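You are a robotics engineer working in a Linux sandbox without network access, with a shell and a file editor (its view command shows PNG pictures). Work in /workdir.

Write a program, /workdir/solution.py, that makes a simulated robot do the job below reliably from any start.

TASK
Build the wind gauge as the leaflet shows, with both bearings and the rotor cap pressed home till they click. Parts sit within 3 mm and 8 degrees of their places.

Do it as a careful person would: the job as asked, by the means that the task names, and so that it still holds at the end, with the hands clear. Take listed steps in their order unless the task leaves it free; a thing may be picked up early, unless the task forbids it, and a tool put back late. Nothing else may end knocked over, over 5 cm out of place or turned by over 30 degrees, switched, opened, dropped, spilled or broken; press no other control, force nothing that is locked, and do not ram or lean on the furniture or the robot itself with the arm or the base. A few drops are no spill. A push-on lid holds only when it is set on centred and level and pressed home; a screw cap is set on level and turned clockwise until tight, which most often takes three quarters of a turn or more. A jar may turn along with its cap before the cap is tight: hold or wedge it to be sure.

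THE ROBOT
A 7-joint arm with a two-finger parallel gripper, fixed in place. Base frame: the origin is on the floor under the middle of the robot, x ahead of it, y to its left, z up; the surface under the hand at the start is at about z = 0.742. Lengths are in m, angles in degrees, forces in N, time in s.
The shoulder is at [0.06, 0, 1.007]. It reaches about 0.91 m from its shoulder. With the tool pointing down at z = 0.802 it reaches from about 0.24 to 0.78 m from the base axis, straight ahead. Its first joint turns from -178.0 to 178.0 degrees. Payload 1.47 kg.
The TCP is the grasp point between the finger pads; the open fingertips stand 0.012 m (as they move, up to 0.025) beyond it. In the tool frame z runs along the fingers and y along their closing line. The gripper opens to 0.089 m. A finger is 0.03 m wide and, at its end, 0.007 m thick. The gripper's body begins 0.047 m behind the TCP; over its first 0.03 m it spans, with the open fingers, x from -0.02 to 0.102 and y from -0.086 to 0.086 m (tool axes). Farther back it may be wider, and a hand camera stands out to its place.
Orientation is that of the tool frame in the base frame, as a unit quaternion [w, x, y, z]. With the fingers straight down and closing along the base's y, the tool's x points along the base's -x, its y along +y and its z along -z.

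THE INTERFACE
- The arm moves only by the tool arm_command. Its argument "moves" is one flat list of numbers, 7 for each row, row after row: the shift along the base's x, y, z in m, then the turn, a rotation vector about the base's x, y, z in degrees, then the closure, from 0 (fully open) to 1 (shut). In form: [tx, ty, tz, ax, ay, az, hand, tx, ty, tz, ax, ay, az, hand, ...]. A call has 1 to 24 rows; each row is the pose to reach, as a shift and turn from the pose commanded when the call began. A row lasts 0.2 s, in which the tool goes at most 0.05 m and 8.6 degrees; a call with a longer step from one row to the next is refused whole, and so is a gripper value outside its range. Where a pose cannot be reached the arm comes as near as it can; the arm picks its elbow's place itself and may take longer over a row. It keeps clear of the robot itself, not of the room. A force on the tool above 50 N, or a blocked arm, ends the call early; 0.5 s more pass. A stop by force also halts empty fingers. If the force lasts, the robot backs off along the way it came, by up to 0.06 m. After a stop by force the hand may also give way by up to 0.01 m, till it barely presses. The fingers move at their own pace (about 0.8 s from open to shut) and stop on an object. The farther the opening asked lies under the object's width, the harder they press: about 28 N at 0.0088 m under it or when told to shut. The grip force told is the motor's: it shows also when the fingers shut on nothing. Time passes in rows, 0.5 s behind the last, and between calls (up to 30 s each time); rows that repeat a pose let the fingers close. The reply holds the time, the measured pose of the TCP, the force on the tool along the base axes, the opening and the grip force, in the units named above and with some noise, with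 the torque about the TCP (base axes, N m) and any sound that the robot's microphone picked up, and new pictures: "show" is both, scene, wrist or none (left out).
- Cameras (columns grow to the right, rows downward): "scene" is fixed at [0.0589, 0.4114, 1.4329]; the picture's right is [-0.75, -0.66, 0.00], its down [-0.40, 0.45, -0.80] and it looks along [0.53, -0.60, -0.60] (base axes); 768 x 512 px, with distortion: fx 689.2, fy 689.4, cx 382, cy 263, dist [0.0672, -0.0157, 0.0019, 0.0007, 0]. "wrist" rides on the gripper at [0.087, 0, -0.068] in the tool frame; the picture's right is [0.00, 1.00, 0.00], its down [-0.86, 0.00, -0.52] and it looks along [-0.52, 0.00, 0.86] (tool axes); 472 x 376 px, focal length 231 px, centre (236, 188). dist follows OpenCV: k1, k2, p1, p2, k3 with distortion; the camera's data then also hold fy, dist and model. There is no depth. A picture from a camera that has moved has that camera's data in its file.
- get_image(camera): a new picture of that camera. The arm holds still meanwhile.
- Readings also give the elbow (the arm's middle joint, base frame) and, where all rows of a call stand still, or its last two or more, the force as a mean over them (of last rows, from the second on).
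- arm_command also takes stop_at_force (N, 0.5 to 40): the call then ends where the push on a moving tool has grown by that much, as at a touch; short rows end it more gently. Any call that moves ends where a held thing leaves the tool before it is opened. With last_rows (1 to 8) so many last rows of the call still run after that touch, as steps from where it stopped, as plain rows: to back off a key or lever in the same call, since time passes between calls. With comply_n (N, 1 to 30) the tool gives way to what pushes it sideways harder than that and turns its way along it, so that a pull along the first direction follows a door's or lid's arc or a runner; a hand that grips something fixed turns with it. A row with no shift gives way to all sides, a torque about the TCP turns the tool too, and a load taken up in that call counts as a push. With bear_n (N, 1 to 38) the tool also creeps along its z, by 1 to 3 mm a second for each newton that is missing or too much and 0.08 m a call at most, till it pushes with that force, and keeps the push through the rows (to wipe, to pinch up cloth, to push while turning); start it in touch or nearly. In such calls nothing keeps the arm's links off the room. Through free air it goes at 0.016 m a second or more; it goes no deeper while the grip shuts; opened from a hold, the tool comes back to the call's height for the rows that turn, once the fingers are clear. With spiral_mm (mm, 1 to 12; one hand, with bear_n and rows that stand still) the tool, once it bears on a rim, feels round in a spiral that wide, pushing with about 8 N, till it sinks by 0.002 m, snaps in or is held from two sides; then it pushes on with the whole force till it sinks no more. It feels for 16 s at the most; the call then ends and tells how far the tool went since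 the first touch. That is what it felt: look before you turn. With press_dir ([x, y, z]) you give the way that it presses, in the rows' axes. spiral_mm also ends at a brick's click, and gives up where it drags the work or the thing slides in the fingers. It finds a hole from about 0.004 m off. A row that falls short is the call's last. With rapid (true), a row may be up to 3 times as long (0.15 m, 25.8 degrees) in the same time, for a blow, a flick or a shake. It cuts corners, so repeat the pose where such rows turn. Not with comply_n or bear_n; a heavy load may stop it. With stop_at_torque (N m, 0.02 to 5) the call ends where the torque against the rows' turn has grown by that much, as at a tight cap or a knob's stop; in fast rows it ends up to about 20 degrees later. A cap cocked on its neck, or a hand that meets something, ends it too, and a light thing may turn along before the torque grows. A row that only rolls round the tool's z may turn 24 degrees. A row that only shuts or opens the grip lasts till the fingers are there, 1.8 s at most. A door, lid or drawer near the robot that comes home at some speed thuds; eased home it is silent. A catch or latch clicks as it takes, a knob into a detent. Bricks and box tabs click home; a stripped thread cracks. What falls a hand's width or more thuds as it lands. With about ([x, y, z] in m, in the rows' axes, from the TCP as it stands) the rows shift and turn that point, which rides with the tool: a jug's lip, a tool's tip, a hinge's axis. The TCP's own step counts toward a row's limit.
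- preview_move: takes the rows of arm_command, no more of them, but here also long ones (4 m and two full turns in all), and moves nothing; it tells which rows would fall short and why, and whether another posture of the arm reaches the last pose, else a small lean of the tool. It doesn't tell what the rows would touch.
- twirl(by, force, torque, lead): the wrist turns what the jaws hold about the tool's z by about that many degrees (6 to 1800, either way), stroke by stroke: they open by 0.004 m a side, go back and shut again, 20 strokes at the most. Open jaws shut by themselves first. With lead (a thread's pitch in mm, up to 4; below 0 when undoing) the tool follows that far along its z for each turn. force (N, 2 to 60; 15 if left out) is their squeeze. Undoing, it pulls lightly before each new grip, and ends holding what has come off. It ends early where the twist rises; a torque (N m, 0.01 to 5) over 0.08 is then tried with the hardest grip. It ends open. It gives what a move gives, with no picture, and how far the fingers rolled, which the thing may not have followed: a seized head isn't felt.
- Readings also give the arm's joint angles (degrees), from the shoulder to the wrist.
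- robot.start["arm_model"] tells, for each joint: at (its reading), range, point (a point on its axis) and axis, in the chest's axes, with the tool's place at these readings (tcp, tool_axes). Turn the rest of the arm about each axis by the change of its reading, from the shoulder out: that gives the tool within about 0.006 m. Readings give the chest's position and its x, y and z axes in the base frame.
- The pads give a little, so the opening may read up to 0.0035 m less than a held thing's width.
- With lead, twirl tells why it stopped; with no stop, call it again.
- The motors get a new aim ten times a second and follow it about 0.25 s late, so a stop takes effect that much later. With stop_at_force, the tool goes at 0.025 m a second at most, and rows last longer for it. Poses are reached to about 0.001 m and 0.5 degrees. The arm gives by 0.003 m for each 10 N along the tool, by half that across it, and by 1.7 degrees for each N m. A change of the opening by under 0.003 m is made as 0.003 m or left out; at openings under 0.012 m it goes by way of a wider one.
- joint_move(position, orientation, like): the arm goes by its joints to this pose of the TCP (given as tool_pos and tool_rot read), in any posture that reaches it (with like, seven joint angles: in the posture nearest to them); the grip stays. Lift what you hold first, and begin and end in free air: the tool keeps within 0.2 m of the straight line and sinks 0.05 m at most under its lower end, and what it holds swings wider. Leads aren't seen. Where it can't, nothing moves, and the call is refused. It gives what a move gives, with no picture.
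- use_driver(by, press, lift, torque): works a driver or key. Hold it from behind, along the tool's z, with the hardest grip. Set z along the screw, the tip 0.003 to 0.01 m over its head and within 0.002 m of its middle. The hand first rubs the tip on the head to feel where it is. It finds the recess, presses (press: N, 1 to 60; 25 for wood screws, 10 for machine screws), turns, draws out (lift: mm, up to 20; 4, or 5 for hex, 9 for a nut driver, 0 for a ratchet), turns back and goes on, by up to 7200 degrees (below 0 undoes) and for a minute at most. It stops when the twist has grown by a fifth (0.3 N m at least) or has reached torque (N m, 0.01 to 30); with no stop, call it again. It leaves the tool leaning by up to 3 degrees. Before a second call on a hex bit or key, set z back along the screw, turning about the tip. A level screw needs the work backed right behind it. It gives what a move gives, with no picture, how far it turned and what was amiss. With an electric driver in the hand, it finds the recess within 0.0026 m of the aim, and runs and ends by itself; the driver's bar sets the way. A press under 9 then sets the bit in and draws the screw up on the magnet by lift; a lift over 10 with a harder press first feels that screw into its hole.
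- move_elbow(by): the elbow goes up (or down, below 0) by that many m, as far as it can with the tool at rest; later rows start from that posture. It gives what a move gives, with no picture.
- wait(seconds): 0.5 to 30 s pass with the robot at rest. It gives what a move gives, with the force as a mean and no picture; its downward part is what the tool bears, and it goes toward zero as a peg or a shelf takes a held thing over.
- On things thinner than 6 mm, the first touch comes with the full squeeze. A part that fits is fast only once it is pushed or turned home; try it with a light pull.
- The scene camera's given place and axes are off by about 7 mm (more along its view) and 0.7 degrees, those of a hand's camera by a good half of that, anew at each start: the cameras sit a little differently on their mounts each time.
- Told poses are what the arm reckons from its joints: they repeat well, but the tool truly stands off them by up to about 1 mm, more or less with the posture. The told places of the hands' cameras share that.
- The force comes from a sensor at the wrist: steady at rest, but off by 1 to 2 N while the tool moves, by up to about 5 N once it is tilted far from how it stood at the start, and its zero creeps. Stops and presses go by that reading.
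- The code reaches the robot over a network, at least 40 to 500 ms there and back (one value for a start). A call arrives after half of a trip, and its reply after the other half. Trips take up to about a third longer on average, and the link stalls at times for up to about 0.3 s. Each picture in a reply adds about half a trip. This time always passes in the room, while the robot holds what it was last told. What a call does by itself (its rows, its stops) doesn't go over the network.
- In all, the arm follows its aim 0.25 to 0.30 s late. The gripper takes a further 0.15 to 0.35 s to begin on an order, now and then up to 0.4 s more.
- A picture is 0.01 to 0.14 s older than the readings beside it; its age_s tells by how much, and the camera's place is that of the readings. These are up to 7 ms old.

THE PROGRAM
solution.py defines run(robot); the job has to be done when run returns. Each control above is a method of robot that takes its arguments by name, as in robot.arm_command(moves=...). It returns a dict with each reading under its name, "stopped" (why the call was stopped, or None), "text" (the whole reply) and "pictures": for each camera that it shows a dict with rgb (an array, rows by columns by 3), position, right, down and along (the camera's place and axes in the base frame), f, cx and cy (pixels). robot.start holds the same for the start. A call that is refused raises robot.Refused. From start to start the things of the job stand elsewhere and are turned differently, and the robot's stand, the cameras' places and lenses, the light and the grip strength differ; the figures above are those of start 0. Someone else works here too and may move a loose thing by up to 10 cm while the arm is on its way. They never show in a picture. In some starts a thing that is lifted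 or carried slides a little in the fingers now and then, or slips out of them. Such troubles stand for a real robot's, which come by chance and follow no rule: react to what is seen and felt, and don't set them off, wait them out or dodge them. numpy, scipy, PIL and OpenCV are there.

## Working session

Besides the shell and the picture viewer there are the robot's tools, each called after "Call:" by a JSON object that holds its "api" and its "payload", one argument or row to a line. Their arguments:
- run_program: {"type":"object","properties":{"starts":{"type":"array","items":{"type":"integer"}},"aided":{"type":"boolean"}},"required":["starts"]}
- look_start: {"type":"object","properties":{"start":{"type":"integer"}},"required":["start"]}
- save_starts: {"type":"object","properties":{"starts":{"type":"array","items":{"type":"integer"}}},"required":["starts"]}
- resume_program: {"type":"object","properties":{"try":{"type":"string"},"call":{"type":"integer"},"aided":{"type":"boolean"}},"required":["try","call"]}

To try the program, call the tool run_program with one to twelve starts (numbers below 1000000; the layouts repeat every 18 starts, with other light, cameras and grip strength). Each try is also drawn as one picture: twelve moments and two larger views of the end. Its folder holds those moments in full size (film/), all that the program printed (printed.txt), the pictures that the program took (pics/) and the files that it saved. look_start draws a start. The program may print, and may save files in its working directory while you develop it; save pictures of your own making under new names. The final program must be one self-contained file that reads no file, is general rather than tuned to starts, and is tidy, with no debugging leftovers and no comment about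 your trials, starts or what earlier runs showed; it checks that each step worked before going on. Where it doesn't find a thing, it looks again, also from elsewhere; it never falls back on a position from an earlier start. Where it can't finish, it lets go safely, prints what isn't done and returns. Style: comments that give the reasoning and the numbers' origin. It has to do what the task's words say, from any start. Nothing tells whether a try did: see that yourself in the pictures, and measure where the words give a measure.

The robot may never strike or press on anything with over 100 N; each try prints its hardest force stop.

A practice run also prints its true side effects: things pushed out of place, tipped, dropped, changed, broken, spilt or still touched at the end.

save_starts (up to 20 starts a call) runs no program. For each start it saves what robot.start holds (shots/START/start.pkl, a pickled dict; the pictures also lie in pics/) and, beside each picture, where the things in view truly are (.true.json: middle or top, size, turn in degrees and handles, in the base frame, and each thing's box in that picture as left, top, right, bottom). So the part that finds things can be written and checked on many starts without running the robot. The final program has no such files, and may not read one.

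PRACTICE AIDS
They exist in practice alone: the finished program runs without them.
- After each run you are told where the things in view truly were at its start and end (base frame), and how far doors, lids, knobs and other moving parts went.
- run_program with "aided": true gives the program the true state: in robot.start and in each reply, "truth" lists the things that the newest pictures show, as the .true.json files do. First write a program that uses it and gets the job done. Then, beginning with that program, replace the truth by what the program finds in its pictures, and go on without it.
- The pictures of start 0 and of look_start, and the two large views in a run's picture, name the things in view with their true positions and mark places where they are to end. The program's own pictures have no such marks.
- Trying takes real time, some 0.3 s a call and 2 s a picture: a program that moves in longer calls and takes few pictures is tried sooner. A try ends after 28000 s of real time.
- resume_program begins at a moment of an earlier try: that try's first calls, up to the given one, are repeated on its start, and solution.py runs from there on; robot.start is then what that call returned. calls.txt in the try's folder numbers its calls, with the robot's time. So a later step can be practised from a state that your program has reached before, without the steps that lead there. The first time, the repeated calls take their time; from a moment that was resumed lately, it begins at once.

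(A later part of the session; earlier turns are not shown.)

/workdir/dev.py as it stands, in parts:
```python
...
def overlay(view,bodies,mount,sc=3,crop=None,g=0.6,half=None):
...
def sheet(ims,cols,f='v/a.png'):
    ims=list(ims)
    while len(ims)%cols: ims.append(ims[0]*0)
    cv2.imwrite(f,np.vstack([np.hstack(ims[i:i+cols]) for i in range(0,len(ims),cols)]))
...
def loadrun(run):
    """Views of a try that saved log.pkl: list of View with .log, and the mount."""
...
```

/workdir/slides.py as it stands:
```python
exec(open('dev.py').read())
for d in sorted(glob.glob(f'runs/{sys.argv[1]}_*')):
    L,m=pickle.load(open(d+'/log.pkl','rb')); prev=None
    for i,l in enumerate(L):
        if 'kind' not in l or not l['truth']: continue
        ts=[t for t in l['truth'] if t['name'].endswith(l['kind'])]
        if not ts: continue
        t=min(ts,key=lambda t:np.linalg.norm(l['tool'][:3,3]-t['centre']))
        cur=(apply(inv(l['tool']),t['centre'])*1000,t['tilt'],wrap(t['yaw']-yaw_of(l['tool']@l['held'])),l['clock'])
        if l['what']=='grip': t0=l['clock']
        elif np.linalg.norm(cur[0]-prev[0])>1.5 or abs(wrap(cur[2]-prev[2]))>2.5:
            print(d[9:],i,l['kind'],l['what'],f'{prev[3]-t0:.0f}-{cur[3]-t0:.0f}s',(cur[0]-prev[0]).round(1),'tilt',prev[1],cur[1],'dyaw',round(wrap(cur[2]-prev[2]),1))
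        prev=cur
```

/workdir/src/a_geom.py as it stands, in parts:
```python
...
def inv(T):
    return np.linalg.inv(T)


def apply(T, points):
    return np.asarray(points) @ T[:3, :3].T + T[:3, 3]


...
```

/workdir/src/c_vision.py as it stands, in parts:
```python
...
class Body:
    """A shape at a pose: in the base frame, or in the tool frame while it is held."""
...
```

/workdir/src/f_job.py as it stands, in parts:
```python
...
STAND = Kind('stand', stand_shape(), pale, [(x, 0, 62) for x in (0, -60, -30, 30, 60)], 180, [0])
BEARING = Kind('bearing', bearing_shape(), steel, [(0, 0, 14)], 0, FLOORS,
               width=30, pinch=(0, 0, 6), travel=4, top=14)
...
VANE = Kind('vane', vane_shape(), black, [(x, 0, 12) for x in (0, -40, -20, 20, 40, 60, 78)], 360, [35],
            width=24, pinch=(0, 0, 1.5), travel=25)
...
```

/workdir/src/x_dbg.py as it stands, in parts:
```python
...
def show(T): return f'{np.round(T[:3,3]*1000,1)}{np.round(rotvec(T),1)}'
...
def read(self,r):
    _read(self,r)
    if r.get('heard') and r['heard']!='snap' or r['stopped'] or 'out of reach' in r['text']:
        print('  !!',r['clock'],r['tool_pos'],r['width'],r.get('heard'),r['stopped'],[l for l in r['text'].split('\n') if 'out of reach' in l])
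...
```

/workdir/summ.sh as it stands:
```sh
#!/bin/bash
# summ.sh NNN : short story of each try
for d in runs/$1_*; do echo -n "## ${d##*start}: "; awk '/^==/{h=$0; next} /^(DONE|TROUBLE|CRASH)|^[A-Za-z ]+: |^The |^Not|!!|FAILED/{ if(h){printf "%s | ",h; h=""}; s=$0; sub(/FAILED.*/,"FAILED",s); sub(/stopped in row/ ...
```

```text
------------------------------------------------------------------------------------------------------------------------------------------------------------------------------------------------------------------------------------------------------------------------------------------------------------------------------------------------------------------------------------------------------------------------------------------------------------------------------------------------------------------------------------------------------------------------------------------------------------------------------------------------------------------------------------------------------------------------------------------------------------------------------------------------------------------------------------------------------------------------------------------------------------------------------------------------------------------------------------------------------------------------------------------------------------------------------------------------------------------------------------------------------------------------------------------------------------------------------------------------------------------------------------------------------------------------------------------------------------------------------------------------------------------------------------------------------------------------------------------------------------------------------------------------------------------------------------------------------------------------------------------------------------------------------------------------------------------------------------------------------------------------------------------------------------------------------------------------------------------------------------------------------------------------------------------------------------------------------------------------------------------------------------------------------------------------------------------------------------------------------------------------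---------------------------------------------------------------------------------------------------------------------------------------------------------------------------------------------------------------------------------------------------------------------------------------------------------------------------------------------------------------------------------------------------------------------------------------------------

start 212: the program ran to its end; ended at 1512 s after 1071 calls; force stops 1, the hardest at 52 N; side effects: none; picture: runs/019_start212/film.png
truly, at the start (base frame, m): wind gauge arm middle [0.687, -0.178, 0.791], turned -95.0 degrees; rotor hub middle [0.743, 0.189, 0.784], turned -95.0 degrees; wind scoop middle [0.768, 0.096, 0.77], turned -95.0 degrees; wind scoop middle [0.693, 0.102, 0.77], turned -95.0 degrees; wind scoop middle [0.618, 0.108, 0.77], turned -95.0 degrees; wind vane middle [0.686, -0.503, 0.777], turned -111.0 degrees; tail fin middle [0.623, -0.459, 0.785], turned -112.0 degrees; sealed bearing middle [0.565, -0.415, 0.756], turned -112.0 degrees; sealed bearing middle [0.538, -0.485, 0.756], turned -112.0 degrees; rotor cap middle [0.643, 0.197, 0.757], turned -95.0 degrees; rotor parts tray middle [0.687, 0.124, 0.762], turned -95.0 degrees
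truly, at the end (base frame, m): wind gauge arm middle [0.687, -0.178, 0.791], turned -95.0 degrees; rotor hub middle [0.696, -0.068, 0.851], turned -94.0 degrees; wind scoop middle [0.7, -0.118, 0.868], turned -94.0 degrees; wind scoop middle [0.65, -0.047, 0.868], turned 146.0 degrees; wind scoop middle [0.737, -0.039, 0.868], turned 26.0 degrees; wind vane middle [0.677, -0.29, 0.844], turned -97.0 degrees; tail fin middle [0.624, -0.458, 0.785], turned -111.0 degrees; sealed bearing middle [0.678, -0.287, 0.839], turned -97.0 degrees; sealed bearing middle [0.696, -0.068, 0.839], turned -72.0 degrees; rotor cap middle [0.696, -0.068, 0.883], turned -180.0 degrees
------------------------------------------------------------------------------------------------------------------------------------------------------------------------------------------------------------------------------------------------------------------------------------------------------------------------------------------------------------------------------------------------------------------------------------------------------------------------------------------------------------------------------------------------------------------------------------------------------------------------------------------------------------------------------------------------------------------------------------------------------------------------------------------------------------------------------------------------------------------------------------------------------------------------------------------------------------------------------------------------------------------------------------------------------------------------------------------------------------------------------------------------------------------------------------------------------------------------------------------------------------------------------------------------------------------------------------------------------------------------------------------------------------------------------------------------------------------------------------------------------------------------------------------------------------------------------------------------------------------------------------------------------------------------------------------------------------------------------------------------------------------------------------------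---------------------------------------------------------------------------------------------------------------------------------------------------------------------------------------------------------------------------------------------------------------------------------------------------------------------------------------------------------------------------------------------------------------------------------------------------------------------------------------------------------------------------------------------------------------------------------------------------------------------------------------------------------------------------------------------------------------------------------------------------------------------------------------------------------

start 213: the program ran to its end; ended at 954 s after 511 calls; force stops 0; side effects: none; picture: runs/019_start213/film.png
truly, at the start (base frame, m): wind gauge arm middle [0.681, -0.121, 0.781], turned -93.0 degrees; rotor hub middle [0.726, 0.247, 0.775], turned -93.0 degrees; wind scoop middle [0.753, 0.155, 0.76], turned -93.0 degrees; wind scoop middle [0.678, 0.159, 0.76], turned -93.0 degrees; wind scoop middle [0.603, 0.163, 0.76], turned -93.0 degrees; wind vane middle [0.698, -0.402, 0.767], turned -88.0 degrees; tail fin middle [0.623, -0.387, 0.775], turned -88.0 degrees; sealed bearing middle [0.552, -0.369, 0.746], turned -88.0 degrees; sealed bearing middle [0.554, -0.444, 0.746], turned -88.0 degrees; rotor cap middle [0.626, 0.253, 0.747], turned -93.0 degrees
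truly, at the end (base frame, m): wind gauge arm middle [0.681, -0.121, 0.781], turned -93.0 degrees; rotor hub middle [0.686, -0.011, 0.842], turned -93.0 degrees; wind scoop middle [0.691, -0.061, 0.858], turned -93.0 degrees; wind scoop middle [0.64, 0.01, 0.858], turned 147.0 degrees; wind vane middle [0.674, -0.234, 0.834], turned -94.0 degrees; tail fin middle [0.67, -0.305, 0.876], turned -93.0 degrees; sealed bearing middle [0.675, -0.231, 0.829], turned -87.0 degrees; vane parts tray middle [0.629, -0.407, 0.752], turned -88.0 degrees; wind gauge leaflet middle [0.892, -0.214, 0.868], turned -94.0 degrees
-------------------------------------------------------------------------------------------------------------------------------------------------------------------------------------------------------------------------------------------------------------------------------------------------------------------------------------------------------------------------------------------------------------------------------------------------------------------------------------------------------------------------------------------------------------------------------------------------------------------------------------------------------------------------------------------------------------------------------------------------------------------------------------------------------------------------------------------------------------------------------------------------------------------------------------------------------------------------------------------------------------------------------------------------------------------------------------------------------------------------------------------------------------------------------------------------------------------------------------------------------------------------------------------------------------------------------------------------------------------------------------------------------------------------------------------------------------------------------------------------------------------------------------------------------------------------------------------------------------------------------------------------------------------------------------------------------------------------------------------------------------------------------------------------------------------------------------------------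--------------------------------------------------------------------------------------------------------------------------------------------------------------------------------------------------------------------------------------------------------------------------------------------------------------------------------------------------------------------------------------------------------------------------------------------------------------------------------------------------------------------------------------------------------------------------------------------------------------------------------------------------------------------------------------------------------------------------------------------------

start 214: the program ran to its end; ended at 872 s after 534 calls; force stops 0; side effects: none; picture: runs/019_start214/film.png
truly, at the start (base frame, m): wind gauge arm middle [0.661, 0.148, 0.792], turned -81.0 degrees; rotor hub middle [0.626, 0.517, 0.786], turned -81.0 degrees; wind scoop middle [0.673, 0.433, 0.771], turned -81.0 degrees; wind scoop middle [0.599, 0.421, 0.771], turned -81.0 degrees; wind scoop middle [0.525, 0.409, 0.771], turned -81.0 degrees; wind vane middle [0.758, -0.146, 0.778], turned -76.0 degrees; tail fin middle [0.682, -0.148, 0.786], turned -76.0 degrees; sealed bearing middle [0.609, -0.145, 0.757], turned -76.0 degrees; sealed bearing middle [0.627, -0.218, 0.757], turned -76.0 degrees; rotor cap middle [0.527, 0.501, 0.758], turned -81.0 degrees; vane parts tray middle [0.691, -0.166, 0.763], turned -76.0 degrees
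truly, at the end (base frame, m): wind gauge arm middle [0.661, 0.148, 0.792], turned -81.0 degrees; rotor hub middle [0.643, 0.257, 0.853], turned -79.0 degrees; wind scoop middle [0.66, 0.209, 0.869], turned -79.0 degrees; wind scoop middle [0.593, 0.266, 0.869], turned 161.0 degrees; wind scoop middle [0.676, 0.295, 0.869], turned 41.0 degrees; wind vane middle [0.679, 0.037, 0.845], turned -81.0 degrees; tail fin middle [0.69, -0.034, 0.887], turned -81.0 degrees; sealed bearing middle [0.678, 0.039, 0.84], turned -39.0 degrees; rotor cap middle [0.643, 0.257, 0.884], turned -148.0 degrees; vane parts tray middle [0.69, -0.166, 0.763], turned -76.0 degrees; wind gauge leaflet middle [0.895, 0.135, 0.879], turned -81.0 degrees
---------------------------------------------------------------------------------------------------------------------------------------------------------------------------------------------------------------------------------------------------------------------------------------------------------------------------------------------------------------------------------------------------------------------------------------------------------------------------------------------------------------------------------------------------------------------------------------------------------------------------------------------------------------------------------------------------------------------------------------------------------------------------------------------------------------------------------------------------------------------------------------------------------------------------------------------------------------------------------------------------------------------------------------------------------------------------------------------------------------------------------------------------------------------------------------------------------------------------------------------------------------------------------------------------------------------------------------------------------------------------------------------------------------------------------------------------------------------------------------------------------------------------------------------------------------------------------------------------------------------------------------------------------------------------------------------------------------------------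------------------------------------------------------------------------------------------------------------------------------------------------------------------------------------------------------------------------------------------------------------------------------------------------------------------------------------------------------------------------------------------------------------------------------------------------------------------------------------------------------------------------------------------------------------------------------------------------------------------------------------------------------------------------------------------------------------------------------------------------------------------------------------------------------------------------------------------------------------------------

start 215: the program ran to its end; ended at 1076 s after 502 calls; force stops 0; side effects: none; picture: runs/019_start215/film.png
truly, at the start (base frame, m): wind gauge arm middle [0.656, -0.187, 0.788], turned -104.0 degrees; rotor hub middle [0.768, 0.167, 0.781], turned -104.0 degrees; wind scoop middle [0.778, 0.071, 0.767], turned -104.0 degrees; wind scoop middle [0.706, 0.089, 0.767], turned -104.0 degrees; wind scoop middle [0.633, 0.106, 0.767], turned -104.0 degrees; wind vane middle [0.618, -0.497, 0.774], turned -98.0 degrees; tail fin middle [0.547, -0.469, 0.781], turned -99.0 degrees; sealed bearing middle [0.48, -0.439, 0.753], turned -99.0 degrees; sealed bearing middle [0.469, -0.513, 0.753], turned -99.0 degrees; rotor cap middle [0.671, 0.191, 0.754], turned -104.0 degrees; vane parts tray middle [0.549, -0.49, 0.759], turned -99.0 degrees
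truly, at the end (base frame, m): wind gauge arm middle [0.656, -0.187, 0.788], turned -104.0 degrees; rotor hub middle [0.682, -0.08, 0.848], turned -101.0 degrees; wind scoop middle [0.68, -0.13, 0.865], turned -101.0 degrees; wind scoop middle [0.64, -0.053, 0.865], turned 139.0 degrees; wind scoop middle [0.727, -0.056, 0.865], turned 19.0 degrees; wind vane middle [0.629, -0.296, 0.841], turned -103.0 degrees; tail fin middle [0.613, -0.365, 0.882], turned -103.0 degrees; sealed bearing middle [0.63, -0.293, 0.836], turned -89.0 degrees; rotor cap middle [0.682, -0.08, 0.879], turned -174.0 degrees; vane parts tray middle [0.548, -0.49, 0.759], turned -99.0 degrees; wind gauge leaflet middle [0.852, -0.306, 0.874], turned -104.0 degrees
---------------------------------------------------------------------------------------------------------------------------------------------------------------------------------------------------------------------------------------------------------------------------------------------------------------------------------------------------------------------------------------------------------------------------------------------------------------------------------------------------------------------------------------------------------------------------------------------------------------------------------------------------------------------------------------------------------------------------------------------------------------------------------------------------------------------------------------------------------------------------------------------------------------------------------------------------------------------------------------------------------------------------------------------------------------------------------------------------------------------------------------------------------------------------------------------------------------------------------------------------------------------------------------------------------------------------------------------------------------------------------------------------------------------------------------------------------------------------------------------------------------------------------------------------------------------------------------------------------------------------------------------------------------------------------------------------------------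------------------------------------------------------------------------------------------------------------------------------------------------------------------------------------------------------------------------------------------------------------------------------------------------------------------------------------------------------------------------------------------------------------------------------------------------------------------------------------------------------------------------------------------------------------------------------------------------------------------------------------------------------------------------------------------------------------------------------------------------------------------------------------------------------------------------------------------------------------------------------------

start 216: the program ran to its end; ended at 944 s after 527 calls; force stops 0; side effects: none; picture: runs/019_start216/film.png
truly, at the start (base frame, m): wind gauge arm middle [0.643, -0.187, 0.777], turned -95.0 degrees; rotor hub middle [0.701, 0.179, 0.77], turned -95.0 degrees; wind scoop middle [0.726, 0.086, 0.756], turned -95.0 degrees; wind scoop middle [0.651, 0.093, 0.756], turned -95.0 degrees; wind scoop middle [0.576, 0.099, 0.756], turned -95.0 degrees; wind vane middle [0.629, -0.489, 0.763], turned -91.0 degrees; tail fin middle [0.554, -0.471, 0.77], turned -91.0 degrees; sealed bearing middle [0.485, -0.449, 0.742], turned -91.0 degrees; sealed bearing middle [0.484, -0.524, 0.742], turned -91.0 degrees; rotor cap middle [0.602, 0.188, 0.743], turned -95.0 degrees; vane parts tray middle [0.559, -0.491, 0.748], turned -91.0 degrees
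truly, at the end (base frame, m): wind gauge arm middle [0.643, -0.187, 0.777], turned -95.0 degrees; rotor hub middle [0.653, -0.078, 0.837], turned -95.0 degrees; wind scoop middle [0.656, -0.128, 0.854], turned -95.0 degrees; wind scoop middle [0.608, -0.055, 0.854], turned 145.0 degrees; wind scoop middle [0.695, -0.05, 0.854], turned 25.0 degrees; wind vane middle [0.633, -0.299, 0.83], turned -95.0 degrees; tail fin middle [0.627, -0.371, 0.871], turned -94.0 degrees; sealed bearing middle [0.633, -0.296, 0.825], turned -86.0 degrees; rotor cap middle [0.653, -0.078, 0.868], turned 178.0 degrees; vane parts tray middle [0.559, -0.49, 0.748], turned -91.0 degrees; wind gauge leaflet middle [0.848, -0.257, 0.864], turned -98.0 degrees
------------------------------------------------------------------------------------------------------------------------------------------------------------------------------------------------------------------------------------------------------------------------------------------------------------------------------------------------------------------------------------------------------------------------------------------------------------------------------------------------------------------------------------------------------------------------------------------------------------------------------------------------------------------------------------------------------------------------------------------------------------------------------------------------------------------------------------------------------------------------------------------------------------------------------------------------------------------------------------------------------------------------------------------------------------------------------------------------------------------------------------------------------------------------------------------------------------------------------------------------------------------------------------------------------------------------------------------------------------------------------------------------------------------------------------------------------------------------------------------------------------------------------------------------------------------------------------------------------------------------------------------------------------------------------------------------------------------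---------------------------------------------------------------------------------------------------------------------------------------------------------------------------------------------------------------------------------------------------------------------------------------------------------------------------------------------------------------------------------------------------------------------------------------------------------------------------------------------------------------------------------------------------------------------------------------------------------------------------------------------------------------------------------------------------------------------------------------------------------------------------------------------------------------------------------------------------------------------------------

start 217: the program ran to its end; ended at 882 s after 514 calls; force stops 0; side effects: none; picture: runs/019_start217/film.png
truly, at the start (base frame, m): wind gauge arm middle [0.649, -0.178, 0.776], turned -98.0 degrees; rotor hub middle [0.723, 0.185, 0.769], turned -98.0 degrees; wind scoop middle [0.743, 0.091, 0.755], turned -98.0 degrees; wind scoop middle [0.669, 0.101, 0.755], turned -98.0 degrees; wind scoop middle [0.595, 0.111, 0.755], turned -98.0 degrees; wind vane middle [0.633, -0.457, 0.762], turned -90.0 degrees; tail fin middle [0.558, -0.439, 0.77], turned -91.0 degrees; sealed bearing middle [0.488, -0.418, 0.741], turned -91.0 degrees; sealed bearing middle [0.487, -0.493, 0.741], turned -91.0 degrees; rotor cap middle [0.624, 0.198, 0.742], turned -98.0 degrees; rotor parts tray middle [0.665, 0.122, 0.747], turned -98.0 degrees
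truly, at the end (base frame, m): wind gauge arm middle [0.649, -0.178, 0.776], turned -98.0 degrees; rotor hub middle [0.664, -0.069, 0.836], turned -97.0 degrees; wind scoop middle [0.665, -0.12, 0.853], turned -97.0 degrees; wind scoop middle [0.619, -0.046, 0.853], turned 143.0 degrees; wind vane middle [0.634, -0.29, 0.829], turned -97.0 degrees; tail fin middle [0.626, -0.361, 0.871], turned -97.0 degrees; sealed bearing middle [0.635, -0.287, 0.824], turned -87.0 degrees; sealed bearing middle [0.664, -0.069, 0.824], turned -63.0 degrees; rotor cap middle [0.664, -0.069, 0.868], turned -171.0 degrees; vane parts tray middle [0.562, -0.458, 0.747], turned -90.0 degrees; wind gauge leaflet middle [0.858, -0.279, 0.863], turned -101.0 degrees
----------------------------------------------------------------------------------------------------------------------------------------------------------------------------------------------------------------------------------------------------------------------------------------------------------------------------------------------------------------------------------------------------------------------------------------------------------------------------------------------------------------------------------------------------------------------------------------------------------------------------------------------------------------------------------------------------------------------------------------------------------------------------------------------------------------------------------------------------------------------------------------------------------------------------------------------------------------------------------------------------------------------------------------------------------------------------------------------------------------------------------------------------------------------------------------------------------------------------------------------------------------------------------------------------------------------------------------------------------------------------------------------------------------------------------------------------------------------------------------------------------------------------------------------------------------------------------------------------------------------------------------------------------------------------------------------------------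-----------------------------------------------------------------------------------------------------------------------------------------------------------------------------------------------------------------------------------------------------------------------------------------------------------------------------------------------------------------------------------------------------------------------------------------------------------------------------------------------------------------------------------------------------------------------------------------------------------------------------------------------------------------------------------------------------------------------------------------------------------------------------------------------------------------------------------------------------------------------------------------

start 218: the program ran to its end; ended at 840 s after 503 calls; force stops 0; side effects: none; picture: runs/019_start218/film.png
truly, at the start (base frame, m): wind gauge arm middle [0.648, -0.085, 0.784], turned -92.0 degrees; rotor hub middle [0.685, 0.284, 0.777], turned -92.0 degrees; wind scoop middle [0.715, 0.192, 0.763], turned -92.0 degrees; wind scoop middle [0.64, 0.195, 0.763], turned -92.0 degrees; wind scoop middle [0.565, 0.197, 0.763], turned -92.0 degrees; wind vane middle [0.683, -0.423, 0.77], turned -98.0 degrees; tail fin middle [0.611, -0.396, 0.777], turned -98.0 degrees; sealed bearing middle [0.544, -0.367, 0.749], turned -98.0 degrees; sealed bearing middle [0.534, -0.442, 0.749], turned -98.0 degrees; rotor cap middle [0.585, 0.287, 0.75], turned -92.0 degrees
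truly, at the end (base frame, m): wind gauge arm middle [0.648, -0.085, 0.784], turned -92.0 degrees; rotor hub middle [0.652, 0.025, 0.844], turned -90.0 degrees; wind scoop middle [0.659, -0.025, 0.861], turned -90.0 degrees; wind scoop middle [0.605, 0.044, 0.861], turned 150.0 degrees; wind scoop middle [0.691, 0.056, 0.861], turned 30.0 degrees; wind vane middle [0.644, -0.198, 0.837], turned -93.0 degrees; tail fin middle [0.64, -0.269, 0.878], turned -94.0 degrees; sealed bearing middle [0.651, 0.025, 0.832], turned -58.0 degrees; sealed bearing middle [0.644, -0.195, 0.832], turned -89.0 degrees; rotor cap middle [0.652, 0.025, 0.875], turned -164.0 degrees; vane parts tray middle [0.614, -0.417, 0.755], turned -98.0 degrees; wind gauge leaflet middle [0.877, -0.139, 0.87], turned -93.0 degrees
-------------------------------------------------------------------------------------------------------------------------------------------------------------------------------------------------------------------------------------------------------------------------------------------------------------------------------------------------------------------------------------------------------------------------------------------------------------------------------------------------------------------------------------------------------------------------------------------------------------------------------------------------------------------------------------------------------------------------------------------------------------------------------------------------------------------------------------------------------------------------------------------------------------------------------------------------------------------------------------------------------------------------------------------------------------------------------------------------------------------------------------------------------------------------------------------------------------------------------------------------------------------------------------------------------------------------------------------------------------------------------------------------------------------------------------------------------------------------------------------------------------------------------------------------------------------------------------------------------------------------------------------------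--------------------------------------------------------------------------------------------------------------------------------------------------------------------------------------------------------------------------------------------------------------------------------------------------------------------------------------------------------------------------------------------------------------------------------------------------------------------------------------------------------------------------------------------------------------------------------------------------------------------------------------------------------------------------------------------------------------------------------------------------------------------------------------------------------------------------------------------------------------------------------------------------------------------------------------------------

start 219: the program ran to its end; ended at 840 s after 538 calls; force stops 0; side effects: none; picture: runs/019_start219/film.png
truly, at the start (base frame, m): wind gauge arm middle [0.656, -0.17, 0.784], turned -92.0 degrees; rotor hub middle [0.691, 0.199, 0.777], turned -92.0 degrees; wind scoop middle [0.721, 0.107, 0.763], turned -92.0 degrees; wind scoop middle [0.646, 0.109, 0.763], turned -92.0 degrees; wind scoop middle [0.571, 0.111, 0.763], turned -92.0 degrees; wind vane middle [0.681, -0.471, 0.77], turned -96.0 degrees; tail fin middle [0.608, -0.446, 0.778], turned -96.0 degrees; sealed bearing middle [0.541, -0.418, 0.749], turned -96.0 degrees; sealed bearing middle [0.533, -0.493, 0.749], turned -96.0 degrees; rotor cap middle [0.591, 0.202, 0.75], turned -92.0 degrees
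truly, at the end (base frame, m): wind gauge arm middle [0.656, -0.17, 0.784], turned -92.0 degrees; rotor hub middle [0.659, -0.061, 0.844], turned -93.0 degrees; wind scoop middle [0.663, -0.111, 0.861], turned -93.0 degrees; wind scoop middle [0.613, -0.04, 0.861], turned 147.0 degrees; wind scoop middle [0.7, -0.031, 0.861], turned 27.0 degrees; wind vane middle [0.652, -0.283, 0.837], turned -93.0 degrees; tail fin middle [0.649, -0.355, 0.879], turned -93.0 degrees; sealed bearing middle [0.652, -0.28, 0.832], turned -79.0 degrees; rotor cap middle [0.659, -0.061, 0.876], turned -178.0 degrees; vane parts tray middle [0.611, -0.466, 0.755], turned -96.0 degrees; wind gauge leaflet middle [0.874, -0.223, 0.871], turned -92.0 degrees
-------------------------------------------------------------------------------------------------------------------------------------------------------------------------------------------------------------------------------------------------------------------------------------------------------------------------------------------------------------------------------------------------------------------------------------------------------------------------------------------------------------------------------------------------------------------------------------------------------------------------------------------------------------------------------------------------------------------------------------------------------------------------------------------------------------------------------------------------------------------------------------------------------------------------------------------------------------------------------------------------------------------------------------------------------------------------------------------------------------------------------------------------------------------------------------------------------------------------------------------------------------------------------------------------------------------------------------------------------------------------------------------------------------------------------------------------------------------------------------------------------------------------------------------------------------------------------------------------------------------------------------------------------------------------------------------------------------------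--------------------------------------------------------------------------------------------------------------------------------------------------------------------------------------------------------------------------------------------------------------------------------------------------------------------------------------------------------------------------------------------------------------------------------------------------------------------------------------------------------------------------------------------------------------------------------------------------------------------------------------------------------------------------------------------------------------------------------------------------------------------------------------------------------------------------------------------------------------------------------

start 220: the program ran to its end; ended at 885 s after 530 calls; force stops 0; side effects: none; picture: runs/019_start220/film.png
truly, at the start (base frame, m): wind gauge arm middle [0.682, -0.003, 0.781], turned -88.0 degrees; rotor hub middle [0.695, 0.368, 0.774], turned -88.0 degrees; wind scoop middle [0.73, 0.278, 0.76], turned -88.0 degrees; wind scoop middle [0.655, 0.276, 0.76], turned -88.0 degrees; wind scoop middle [0.58, 0.273, 0.76], turned -88.0 degrees; wind vane middle [0.725, -0.288, 0.767], turned -91.0 degrees; tail fin middle [0.651, -0.269, 0.774], turned -91.0 degrees; sealed bearing middle [0.581, -0.248, 0.746], turned -91.0 degrees; sealed bearing middle [0.58, -0.323, 0.746], turned -91.0 degrees; rotor cap middle [0.595, 0.365, 0.747], turned -88.0 degrees; rotor parts tray middle [0.647, 0.297, 0.752], turned -88.0 degrees
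truly, at the end (base frame, m): wind gauge arm middle [0.682, -0.003, 0.781], turned -88.0 degrees; rotor hub middle [0.678, 0.107, 0.841], turned -88.0 degrees; wind scoop middle [0.688, 0.058, 0.858], turned -88.0 degrees; wind scoop middle [0.63, 0.124, 0.858], turned 152.0 degrees; wind scoop middle [0.716, 0.141, 0.858], turned 32.0 degrees; wind vane middle [0.685, -0.115, 0.834], turned -88.0 degrees; tail fin middle [0.688, -0.187, 0.875], turned -88.0 degrees; sealed bearing middle [0.685, -0.113, 0.829], turned -72.0 degrees; sealed bearing middle [0.678, 0.107, 0.829], turned -49.0 degrees; vane parts tray middle [0.656, -0.29, 0.752], turned -91.0 degrees; wind gauge leaflet middle [0.904, -0.046, 0.867], turned -88.0 degrees
-----------------------------------------------------------------------------------------------------------------------------------------------------------------------------------------------------------------------------------------------------------------------------------------------------------------------------------------------------------------------------------------------------------------------------------------------------------------------------------------------------------------------------------------------------------------------------------------------------------------------------------------------------------------------------------------------------------------------------------------------------------------------------------------------------------------------------------------------------------------------------------------------------------------------------------------------------------------------------------------------------------------------------------------------------------------------------------------------------------------------------------------------------------------------------------------------------------------------------------------------------------------------------------------------------------------------------------------------------------------------------------------------------------------------------------------------------------------------------------------------------------------------------------------------------------------------------------------------------------------------------------------------------------------------------------------------------------------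----------------------------------------------------------------------------------------------------------------------------------------------------------------------------------------------------------------------------------------------------------------------------------------------------------------------------------------------------------------------------------------------------------------------------------------------------------------------------------------------------------------------------------------------------------------------------------------------------------------------------------------------------------------------------------------------------------------------------------------------------------------------------------------------------------------------------------------------------------------------------------
```

```bash
cd /workdir; ./summ.sh 019; python slides.py 019; sed -n '/== fin/,$p' runs/019_start212/printed.txt | cut -c1-330 | head -50
```

```text
## 209: == fin 820.2 | DONE 930.4 | 
## 210: == fin 745.5 | DONE 844.3 | 
## 211: == fin 832.6 | DONE 927.4 | 
## 212: == vane 616.6 |  FAILED |  FAILED |  FAILED |  FAILED |  FAILED |  FAILED | vane: the vane does not go in. |  FAILED |  FAILED |  FAILED |  FAILED |  FAILED |  FAILED | vane: the vane does not go in. |  FAILED |  FAILED |  FAILED |  FAILED |  FAILED |  FAILED | vane: the vane does not go in. |  FAILED |  FAILED |  FAILED |  !! 1508.0 [0.4051, 0.4346, 0.9781] 0.0886 None row 7: the force on the tool passed its limit at 52 N (the readings are from after the stop); the commanded pose is now th | vane: a move was stopped: row 7: the force on the tool passed its limit at 52 N (the readings are from after the stop); the commanded pose is now the measured one. | TROUBLE the vane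 could not be set in | 
## 213: == fin 851.0 | DONE 953.8 | 
## 214: == vane bearing 153.3 | vane bearing: the bearing is not where it was. | == fin 777.8 | DONE 872.4 | 
## 215: == fin 965.1 | DONE 1076.1 | 
## 216: == fin 846.3 | DONE 944.3 | 
## 217: == fin 777.4 | DONE 881.7 | 
## 218: == fin 740.6 | DONE 840.2 | 
## 219: == vane bearing 151.5 | vane bearing: the bearing is not where it was. | == fin 754.9 | DONE 839.7 | 
## 220: == fin 796.5 | DONE 885.4 | 
start211 53 scoop over 0-10s [-0.3  0.1  2.2] tilt 0 3 dyaw -0.3
start212 149 vane over 29-44s [-3.7  0.   1.5] tilt 2 1 dyaw -3.0
start217 62 scoop over 0-15s [-0.7 -0.1  1.8] tilt 0 1 dyaw -0.0
start217 71 cap over 0-8s [-0.3 -0.5  1.5] tilt 0 1 dyaw -2.3
start217 90 fin over 0-8s [ 0.6 -0.3  6. ] tilt 0 1 dyaw -0.8
start220 25 bearing over 0-7s [-0.6 -0.7  0.4] tilt 0 0 dyaw 2.7
start220 55 scoop over 0-10s [ 1.6 -1.3 -0.3] tilt 0 2 dyaw 0.6
start220 64 scoop over 0-13s [ 0.5 -1.4  2.3] tilt 0 4 dyaw -0.1
start220 73 cap over 0-8s [ 0.9 -0.2  4. ] tilt 0 1 dyaw -0.9
```

```bash
cd /workdir && sed -n '/== vane [0-9]/,$p' runs/019_start212/printed.txt | grep -v '^      D' | cut -c1-260 | head -42; echo ...; sed -n '/== vane [0-9]/,$p' runs/019_start212/printed.txt | grep -v '^      D' | cut -c1-260 | tail -22 | head -18; grep mount runs/019_start212/printed.txt
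```

```text
== vane 616.6
  places [0.58, 0.4, 0.39, 0.37]
  found [0.78, 0.44, 0.12, 0.05, 0.04]  T tilt 2 err [-0.2 -0.6 -0.3] -0.5
  grasp 22 39 [0.639, 0.514] [0.069, 0.033]
  near 0.87  T tilt 2 err [-0.2  0.1  0. ] -0.5
  near 0.81  T tilt 2 err [-0.2  0.2 -0.1] -0.6
  found [0.76, 0.46, 0.12, 0.04]  T tilt 2 err [-0.3 -0.6 -0.8] 0.2
  grasp 6 36 [0.64, 0.557] [0.077, 0.046]
  near 0.77  T tilt 2 err [-0.2 -0.1 -0.6] 0.2
  near 0.84  T tilt 2 err [-0.1 -0.1 -0.9] 0.2
  T tilt 1 err [-0.2 -0.1 -0.7] 0.2
   stand 0.61   held [0.  0.3 1.2] [-0.3  0.1 -0.1] 0.88  T tilt 1 err [-0.  -1.1 -1.6] 0.2
   stand 0.56   held [-0.1 -0.  -0.5] [-0.1 -0.1 -0.1] 0.9  T tilt 2 err [-0.2 -0.4 -2.1] 0.3
  FAILED  . . . . [ 0.7  0.3 23.3]F[-0.1 -0.   1.8] [ 0.7  0.3 23.3]F[-0.5  0.1  4.2] [ 0.7  0.2 23.3]F[-0.5  0.   4.3] [ 0.7  0.2 23.3]F[-0.4  0.   4.3] [ 0.8  0.2 23.3]F[-0.4 -0.   4.2] [ 0.8  0.2 23.3]F[-0.4 -0.1  4.2]
   stand 0.76   held [-0.   0.2  0.2] [-0.1  0.1  0.1] 0.89  T tilt 2 err [-1.  -0.3 -1.9] 0.2
   stand 0.66   held [-0.   0.1  0.3] [ 0.   0.  -0.1] 0.88  T tilt 2 err [-0.1 -0.6 -2.1] -0.3
  FAILED  . . . . . [ 0.8  0.1 23.2]F[0.2 0.  3.6] [ 0.8  0.1 23.2]F[-0.1 -0.2  3.8] [ 0.8  0.1 23.2]F[-0.1 -0.3  3.8] [ 0.8  0.1 23.2]F[-0.1 -0.3  3.9] [ 0.8  0.  23.2]F[-0.1 -0.3  3.8]
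   stand 0.55   held [ 0.  -0.4 -0.2] [0.  0.1 0.1] 0.89  T tilt 2 err [ 0.  -1.1 -1.7] -0.3
   stand 0.73   held [-0.1  0.4  0.2] [-0.  -0.1  0. ] 0.87  T tilt 2 err [-0.5 -0.8 -1.6] -0.3
  FAILED  . . . . [-0.1  0.5 23.1]F[0.1 0.1 1.4] [-0.1  0.5 23.1]F[-0.8  0.6  4. ] [-0.1  0.4 23.1]F[-0.7  0.5  4. ] [ 0.   0.4 23.1]F[-0.6  0.4  3.9] [ 0.   0.4 23.1]F[-0.5  0.3  3.9] [ 0.   0.3 23.1]F[-0.4  0.3  3.9]
   stand 0.71   held [-0.   0.   0.3] [-0.1 -0.  -0. ] 0.89  T tilt 2 err [-0.5 -0.8 -1.9] -0.3
   stand 0.63   held [ 0.1 -0.1  0. ] [0.  0.2 0. ] 0.88  T tilt 2 err [-0.2 -0.8 -2.7] -0.3
  FAILED  . . . . [-0.2 -0.1 22.7]F[0.5 0.1 1.2] [-0.1 -0.1 22.7]F[0.1 0.2 3.1] [-0.1 -0.1 22.7]F[0.2 0.1 3.4] [-0.1 -0.1 22.7]F[0.2 0.1 3.4] [-0.1 -0.1 22.7]F[0.2 0.1 3.4] [-0.1 -0.1 22.7]F[0.3 0.1 3.4]
   stand 0.61   held [-0.1 -0.2 -0.3] [-0.  -0.2  0. ] 0.89  T tilt 2 err [-0.5 -0.2 -1.7] -0.4
   stand 0.63   held [-0.1  0.1  0.1] [ 0.1 -0.2  0. ] 0.87  T tilt 2 err [-0.8 -0.8 -1.8] 0.2
  FAILED  . . . . [-0.3 -0.2 23. ]F[0.3 0.  1.8] [-0.2 -0.2 23. ]F[-0.2  0.2  4.4] [-0.2 -0.2 23. ]F[-0.2  0.2  4.4] [-0.2 -0.2 23. ]F[-0.1  0.2  4.4] [-0.2 -0.2 23. ]F[-0.1  0.1  4.4] [-0.2 -0.2 23. ]F[-0.   0.1  4.4]
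   stand 0.69   held [ 0.1  0.2 -0.1] [-0.1  0.3  0.1] 0.9  T tilt 1 err [-0.5 -1.1 -2.3] 0.0
   stand 0.72   held [ 0.1 -0.2  0.4] [-0.   0.2  0. ] 0.88  T tilt 2 err [-0.1 -1.1 -1.9] 0.4
  FAILED  . . . . [-0.1  0.1 22.8]F[ 0.1 -0.   1.2] [-0.1  0.1 22.8]F[-0.3 -0.   3.1] [-0.1  0.1 22.8]F[-0.2 -0.1  3.4] [-0.1  0.1 22.8]F[-0.2 -0.1  3.3] [-0.1  0.1 22.8]F[-0.2 -0.1  3.4] [-0.1  0.1 22.8]F[-0.2 -0.1  3.4]
vane: the vane does not go in.
  in  . . . . . . . . . . . . . [ 0.7 -0.1 -1.2]F[-0.7  0.2  1.8] [ 0.7 -0.1 -1.2]F[-1.3  0.6  3.8]
   stand 0.66  result [ 0.8  0.2 -0.7][2.1 0.9 0. ] 0.05  T tilt 0 err [-10.5 211.9  67. ] -0.8
  found [0.76, 0.45, 0.13]  T tilt 0 err [-0.9 -1.  -0.3] 0.1
  grasp 6 36 [0.641, 0.557] [0.077, 0.046]
  near 0.8  T tilt 0 err [-0.5 -0.7 -0.2] 0.1
  near 0.82  T tilt 0 err [-0.7 -0.8 -0.4] 0.1
  T tilt 0 err [ 0.2 -0.8 -0.4] 0.1
   stand 0.57   held [ 0.   0.2 -0.2] [-0.1  0.2 -0.3] 0.81  T tilt 0 err [-0.5 -0.2 -0.1] 0.5
   stand 0.58   held [0.1 0.2 0.7] [-0.1  0.3 -0.1] 0.86  T tilt 0 err [-1.  -1.1 -0.4] 0.5
  FAILED  . . . [ 0.7 -0.7 24.4]F[0.  0.4 1.7] [ 0.7 -0.7 24.4]F[-0.4  0.6  4.2] [ 0.7 -0.7 24.4]F[-0.4  0.6  4.3] [ 0.2 -0.5 24.4]F[0.1 0.2 3.9] [ 0.2 -0.6 24.4]F[-0.2  0.3  4. ] [ 0.2 -0.6 24.4]F[-0.2  0.3  4. ]
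   stand 0.71   held [ 0.1 -0.  -0.1] [-0.1  0.4 -0.1] 0.83  T tilt 0 err [-0.5 -0.1 -1.2] -0.0
   stand 0.8   held [-0.1  0.3 -0. ] [-0.  -0.1  0. ] 0.86  T tilt 1 err [-0.5 -0.1 -0.9] -0.1
...
   stand 0.59   held [ 0.1 -0.2  0.3] [0.1 0.5 0. ] 0.89  T tilt 2 err [-0.3 -0.9 -1.6] 0.4
  FAILED  . . . [ 0.3 -0.  24.6]F[-0.1 -0.2  2.6] [ 0.3 -0.  24.6]F[-0.5  0.   4.4] [ 0.4 -0.  24.6]F[-0.5 -0.   4.4] [ 0.4 -0.  24.6]F[-0.4 -0.1  4.3] [ 0.4 -0.  24.6]F[-0.3 -0.1  4.3]
   stand 0.73   held [-0.1  0.2 -0.5] [-0.  -0.2  0. ] 0.89  T tilt 2 err [-0.1 -0.8 -0.6] 0.4
   stand 0.53   held [-0.2  0.1  0.3] [ 0.  -0.3 -0. ] 0.89  T tilt 2 err [-0.9 -0.5 -1.3] -0.2
  FAILED  . [-0.5 -0.2 28.2]F[-0.3  0.1  1.2] [-0.5 -0.3 28.2]F[-0.8  0.4  2.6] [-0.4 -0.3 28.2]F[-1.8  0.9  5.1] [-0.4 -0.4 28.2]F[-1.8  0.9  5.2] [-0.5 -0.3 28.2]F[-0.6 -0.2  4.8] [-0.5 -0.3 28.2]F[-0.6 -0.2  4.8]
   stand 0.7   held [ 0.2 -0.7  2.5] [-0.   0.4 -0. ] 0.26  T tilt 1 err [-0.1 -4.2  0. ] 2.8
   stand 0.54   held [-0.  -0.2  1.3] [-0.1 -0.1  0.2] 0.32  T tilt 1 err [ 0.2 -4.2 -0.5] 2.1
  FAILED  . . [ 0.4  0.3 25. ]F[-0.2  0.2  1.2] [ 0.1  0.1 25. ]F[0.4 0.7 3.4] [ 0.2  0.1 25. ]F[-0.3  0.6  3.8] [ 0.2  0.1 25. ]F[-0.2  0.6  3.8] [ 0.3 -0.  25. ]F[-0.2  0.6  3.8] [ 0.2 -0.  25. ]F[-0.2  0.6  3.8]
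   stand 0.34  respin hub 118
   stand 0.45   held [-0.   0.3 -0.3] [-0.1 -0.   0.2] 0.31  T tilt 1 err [ 0.3 -5.2 -0.4] 1.9
   stand 0.49   held [ 0.1 -0.2 -0. ] [-0.   0.1 -0.1] 0.3  T tilt 1 err [ 1.1 -5.2 -0.7] 1.9
  in  . . . . [ 0.5 -0.2 23.8]F[ 1.5 -1.6  2.5] [ 1.1 -0.9 23.3]F[ 1.  -1.6  4. ] [ 1.1 -0.8 20.4]F[ 2.2 -1.5  1.3] [ 1.3 -1.1 19.6]F[ 1.2 -1.2  0.1] . . . . . . [ 1.9 -1.4 -1. ]F[1.1 0.6 2.7] [ 1.9 -1.4 -1. ]F[-0.2  1.1  5.8]
   stand 0.72  result [ 0.8  0.9 -0.2][-0.  -0.7 -0.3] 0.35  T tilt 0 err [ 0.8 -0.9  0.1] 1.9
  found [0.03]  found []  found []  found []  places [0.4, 0.37, 0.35, 0.3]
  found [0.27]  found []  found []  places [0.48, 0.36, 0.33, 0.31]
  !! 1508.0 [0.4051, 0.4346, 0.9781] 0.0886 None stopped in row 7: the force on the tool passed its limit at 52 N (the readings are from after the stop); the commanded pose is now the measured one []
vane: a move was stopped: stopped in row 7: the force on the tool passed its limit at 52 N (the readings are from after the stop); the commanded pose is now the measured one.
TROUBLE the vane could not be set in
mount [-1.7 -1.8 -2.1][ 0.2 -0.1 -0.1] stand [ 686.5 -178.   745.2][ -0.   -0.  -94.9] [0.88 0.81 0.92 0.78 0.76 0.62 0.69]
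```

View /workdir/runs/019_start212/film.png

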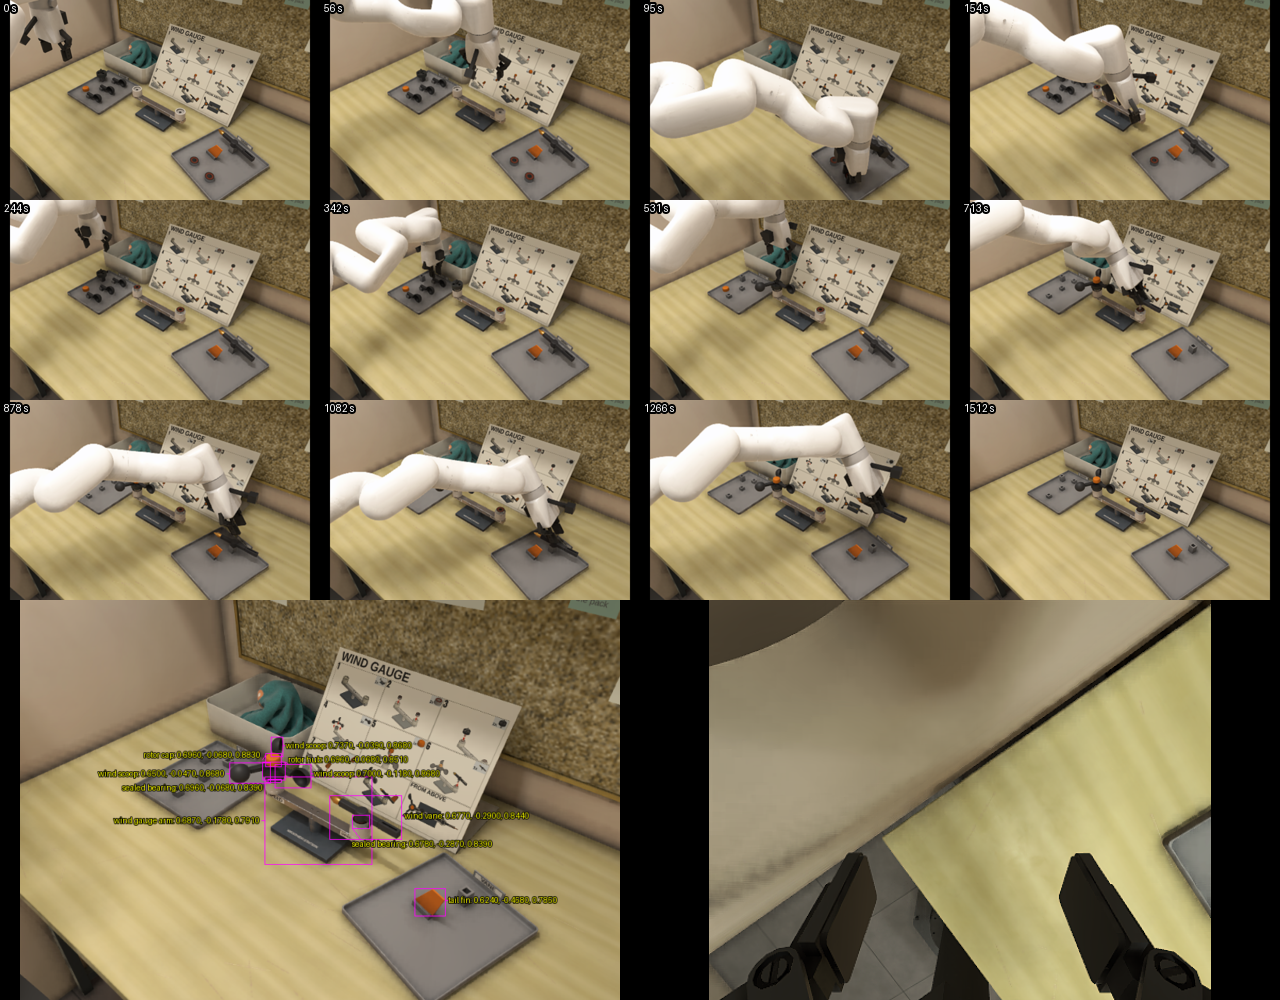

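```bash
cd /workdir && cat > t3.py <<'E'
exec(open('trk.py').read().split("if __name")[0])
vs,m=loadrun('runs/019_start212')
s0=[v for v in vs if 'stand' in v.log['built']][0].log['built']['stand']
ims=[]
for v,w in zip(vs,vs[1:]):
    l=v.log
    if l.get('kind')=='vane' and l['what']=='over':
        st=w.log['built']['stand']; print(v.n,show(inv(s0)@st),(apply(inv(s0)@v.tool@l['held'],[0,0,-.0275])*1000).round(1),(apply(inv(s0)@st,[.11,0,.1])*1000).round(1))
        if len(ims)<4: ims.append(overlay(v,[Body(STAND.shape,st),Body(VANE.shape,l['held'],True),Body(BEARING.shape,w.log['built']['vane bearing'])],m,sc=2))
sheet([ims[0],ims[1]],1)
E
python t3.py
```

```text
492 [-0.8   0.56  0.36] [ 0.   -0.   -0.24] [110.2  -0.1 120.2] [109.2   0.1 100.4]
494 [-1.46  0.72  0.36] [ 0.   -0.   -0.06] [108.2   0.7 107.7] [108.5   0.6 100.4]
513 [-2.11  0.08  0.36] [ 0.   -0.    0.54] [108.1   0.9 121. ] [107.9   1.1 100.4]
515 [-2.8  -0.8   0.36] [ 0.   -0.    1.55] [107.4   1.7 106.8] [107.2   2.2 100.4]
533 [-2.76 -0.89  0.36] [ 0.   -0.    1.62] [105.8   2.7 121.2] [107.2   2.2 100.4]
535 [-2.81 -0.72  0.36] [ 0.   -0.    1.43] [106.5   2.2 107.2] [107.2   2.  100.4]
550 [-2.87 -0.36  0.36] [ 0.   -0.    1.21] [106.5   2.3 121. ] [107.1   2.  100.4]
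552 [-2.89 -0.42  0.35] [ 0.   -0.    1.22] [106.6   2.6 107.2] [107.1   1.9 100.4]
568 [-3.55  0.92  0.35] [ 0.   -0.    0.92] [105.9   2.2 121.2] [106.4   2.7 100.4]
570 [-3.06  0.63  0.34] [ 0.   -0.    0.78] [105.4   2.9 107. ] [106.9   2.1 100.3]
589 [-2.89 -0.08  0.34] [ 0.   -0.    1.05] [106.    2.4 120.6] [107.1   1.9 100.3]
591 [-2.57  0.06  0.33] [ 0.   -0.    1.02] [106.9   2.9 106.9] [107.4   2.  100.3]
664 [-2.17  0.81  0.08] [ 0.   -0.    0.48] [108.1   0.4 120.7] [107.8   1.7 100.1]
666 [-2.82  1.04  0.08] [ 0.   -0.    0.79] [108.    1.9 106.5] [107.2   2.6 100.1]
683 [-2.59  0.33  0.08] [ 0.   -0.    0.83] [105.9   3.3 120.6] [107.4   1.9 100.1]
685 [-2.62  0.31  0.07] [ 0.   -0.    0.66] [105.7   2.3 107. ] [107.4   1.6 100.1]
703 [-2.48  0.6   0.07] [ 0.   -0.    0.67] [106.7   2.7 119.7] [107.5   1.9 100.1]
705 [-2.54  0.22  0.06] [ 0.  -0.   0.9] [106.7   2.3 106.3] [107.4   1.9 100.1]
722 [-2.68  0.5   0.06] [ 0.   -0.    0.74] [106.    2.7 120.8] [107.3   1.9 100.1]
724 [-2.9   0.41  0.05] [ 0.   -0.    0.77] [106.1   2.6 107. ] [107.1   1.9 100.1]
742 [-3.43 -0.51  0.05] [ 0.   -0.    1.68] [106.2   2.3 120.4] [106.5   2.7 100.1]
744 [-2.97 -0.3   0.05] [ 0.   -0.    1.26] [105.3   2.9 106.5] [107.    2.1 100. ]
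759 [-2.78 -0.17  0.05] [ 0.   -0.    1.17] [105.7   3.  120.9] [107.2   2.1 100. ]
761 [-2.66 -0.07  0.04] [ 0.   -0.    1.03] [107.    2.4 106.4] [107.3   1.9 100. ]
841 [-2.14  0.48 -0.19] [ 0.   -0.    0.46] [108.9  -0.2 120.4] [107.9   1.4  99.8]
843 [-2.67  0.25 -0.2 ] [ 0.   -0.    0.85] [107.8   1.5 106.2] [107.3   1.9  99.8]
855 [-3.01  0.45 -0.2 ] [ 0.   -0.    0.71] [106.9   2.2 119.3] [107.    1.8  99.8]
857 [-2.91  0.23 -0.2 ] [ 0.   -0.    0.94] [105.8   2.2 106.1] [107.1   2.   99.8]
873 [-2.56 -0.05 -0.21] [ 0.   -0.    1.13] [107.3   2.  119.7] [107.4   2.1  99.8]
875 [-2.8  -0.12 -0.21] [ 0.   -0.    1.12] [106.5   2.5 106.5] [107.2   2.   99.8]
887 [-2.73  0.35 -0.21] [ 0.   -0.    0.91] [107.1   2.2 119.4] [107.3   2.1  99.8]
889 [-2.85  0.24 -0.21] [ 0.   -0.    0.99] [106.6   2.9 107. ] [107.1   2.1  99.8]
900 [-3.03  0.31 -0.22] [ 0.   -0.    0.84] [107.7   2.3 119.4] [107.    1.9  99.8]
902 [-3.01  0.32 -0.22] [ 0.   -0.    0.81] [106.2   2.1 106.5] [107.    1.9  99.8]
918 [-3.09  0.38 -0.22] [ 0.   -0.    0.97] [106.7   2.5 119.9] [106.9   2.2  99.8]
920 [-3.03  0.46 -0.23] [ 0.   -0.    0.84] [106.7   2.6 106.7] [107.    2.1  99.8]
990 [-1.31  0.18 -0.34] [ 0.  -0.   0.3] [108.7   0.1 120. ] [108.7   0.8  99.7]
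992 [-2.    0.59 -0.34] [ 0.   -0.    0.51] [108.7   1.  105.3] [108.    1.6  99.7]
1008 [-2.39  0.47 -0.34] [ 0.   -0.    0.63] [107.4   1.9 120.2] [107.6   1.7  99.7]
1010 [-2.67  0.07 -0.34] [ 0. -0.  1.] [107.1   2.1 105.6] [107.3   2.   99.7]
1025 [-2.74  0.18 -0.34] [ 0.   -0.    1.12] [108.9   3.1 117.9] [107.2   2.3  99.7]
1027 [-2.67  0.21 -0.34] [ 0.   -0.    1.03] [107.7   3.2 105.4] [107.3   2.2  99.7]
1054 [ 0.4  -0.69 -0.08] [ 0.    0.   -0.25] [111.2  -0.4 120.5] [110.4  -1.2  99.9]
1056 [ 0.58 -0.64 -0.08] [ 0.    0.   -0.41] [111.3  -0.6 106.2] [110.6  -1.4  99.9]
```

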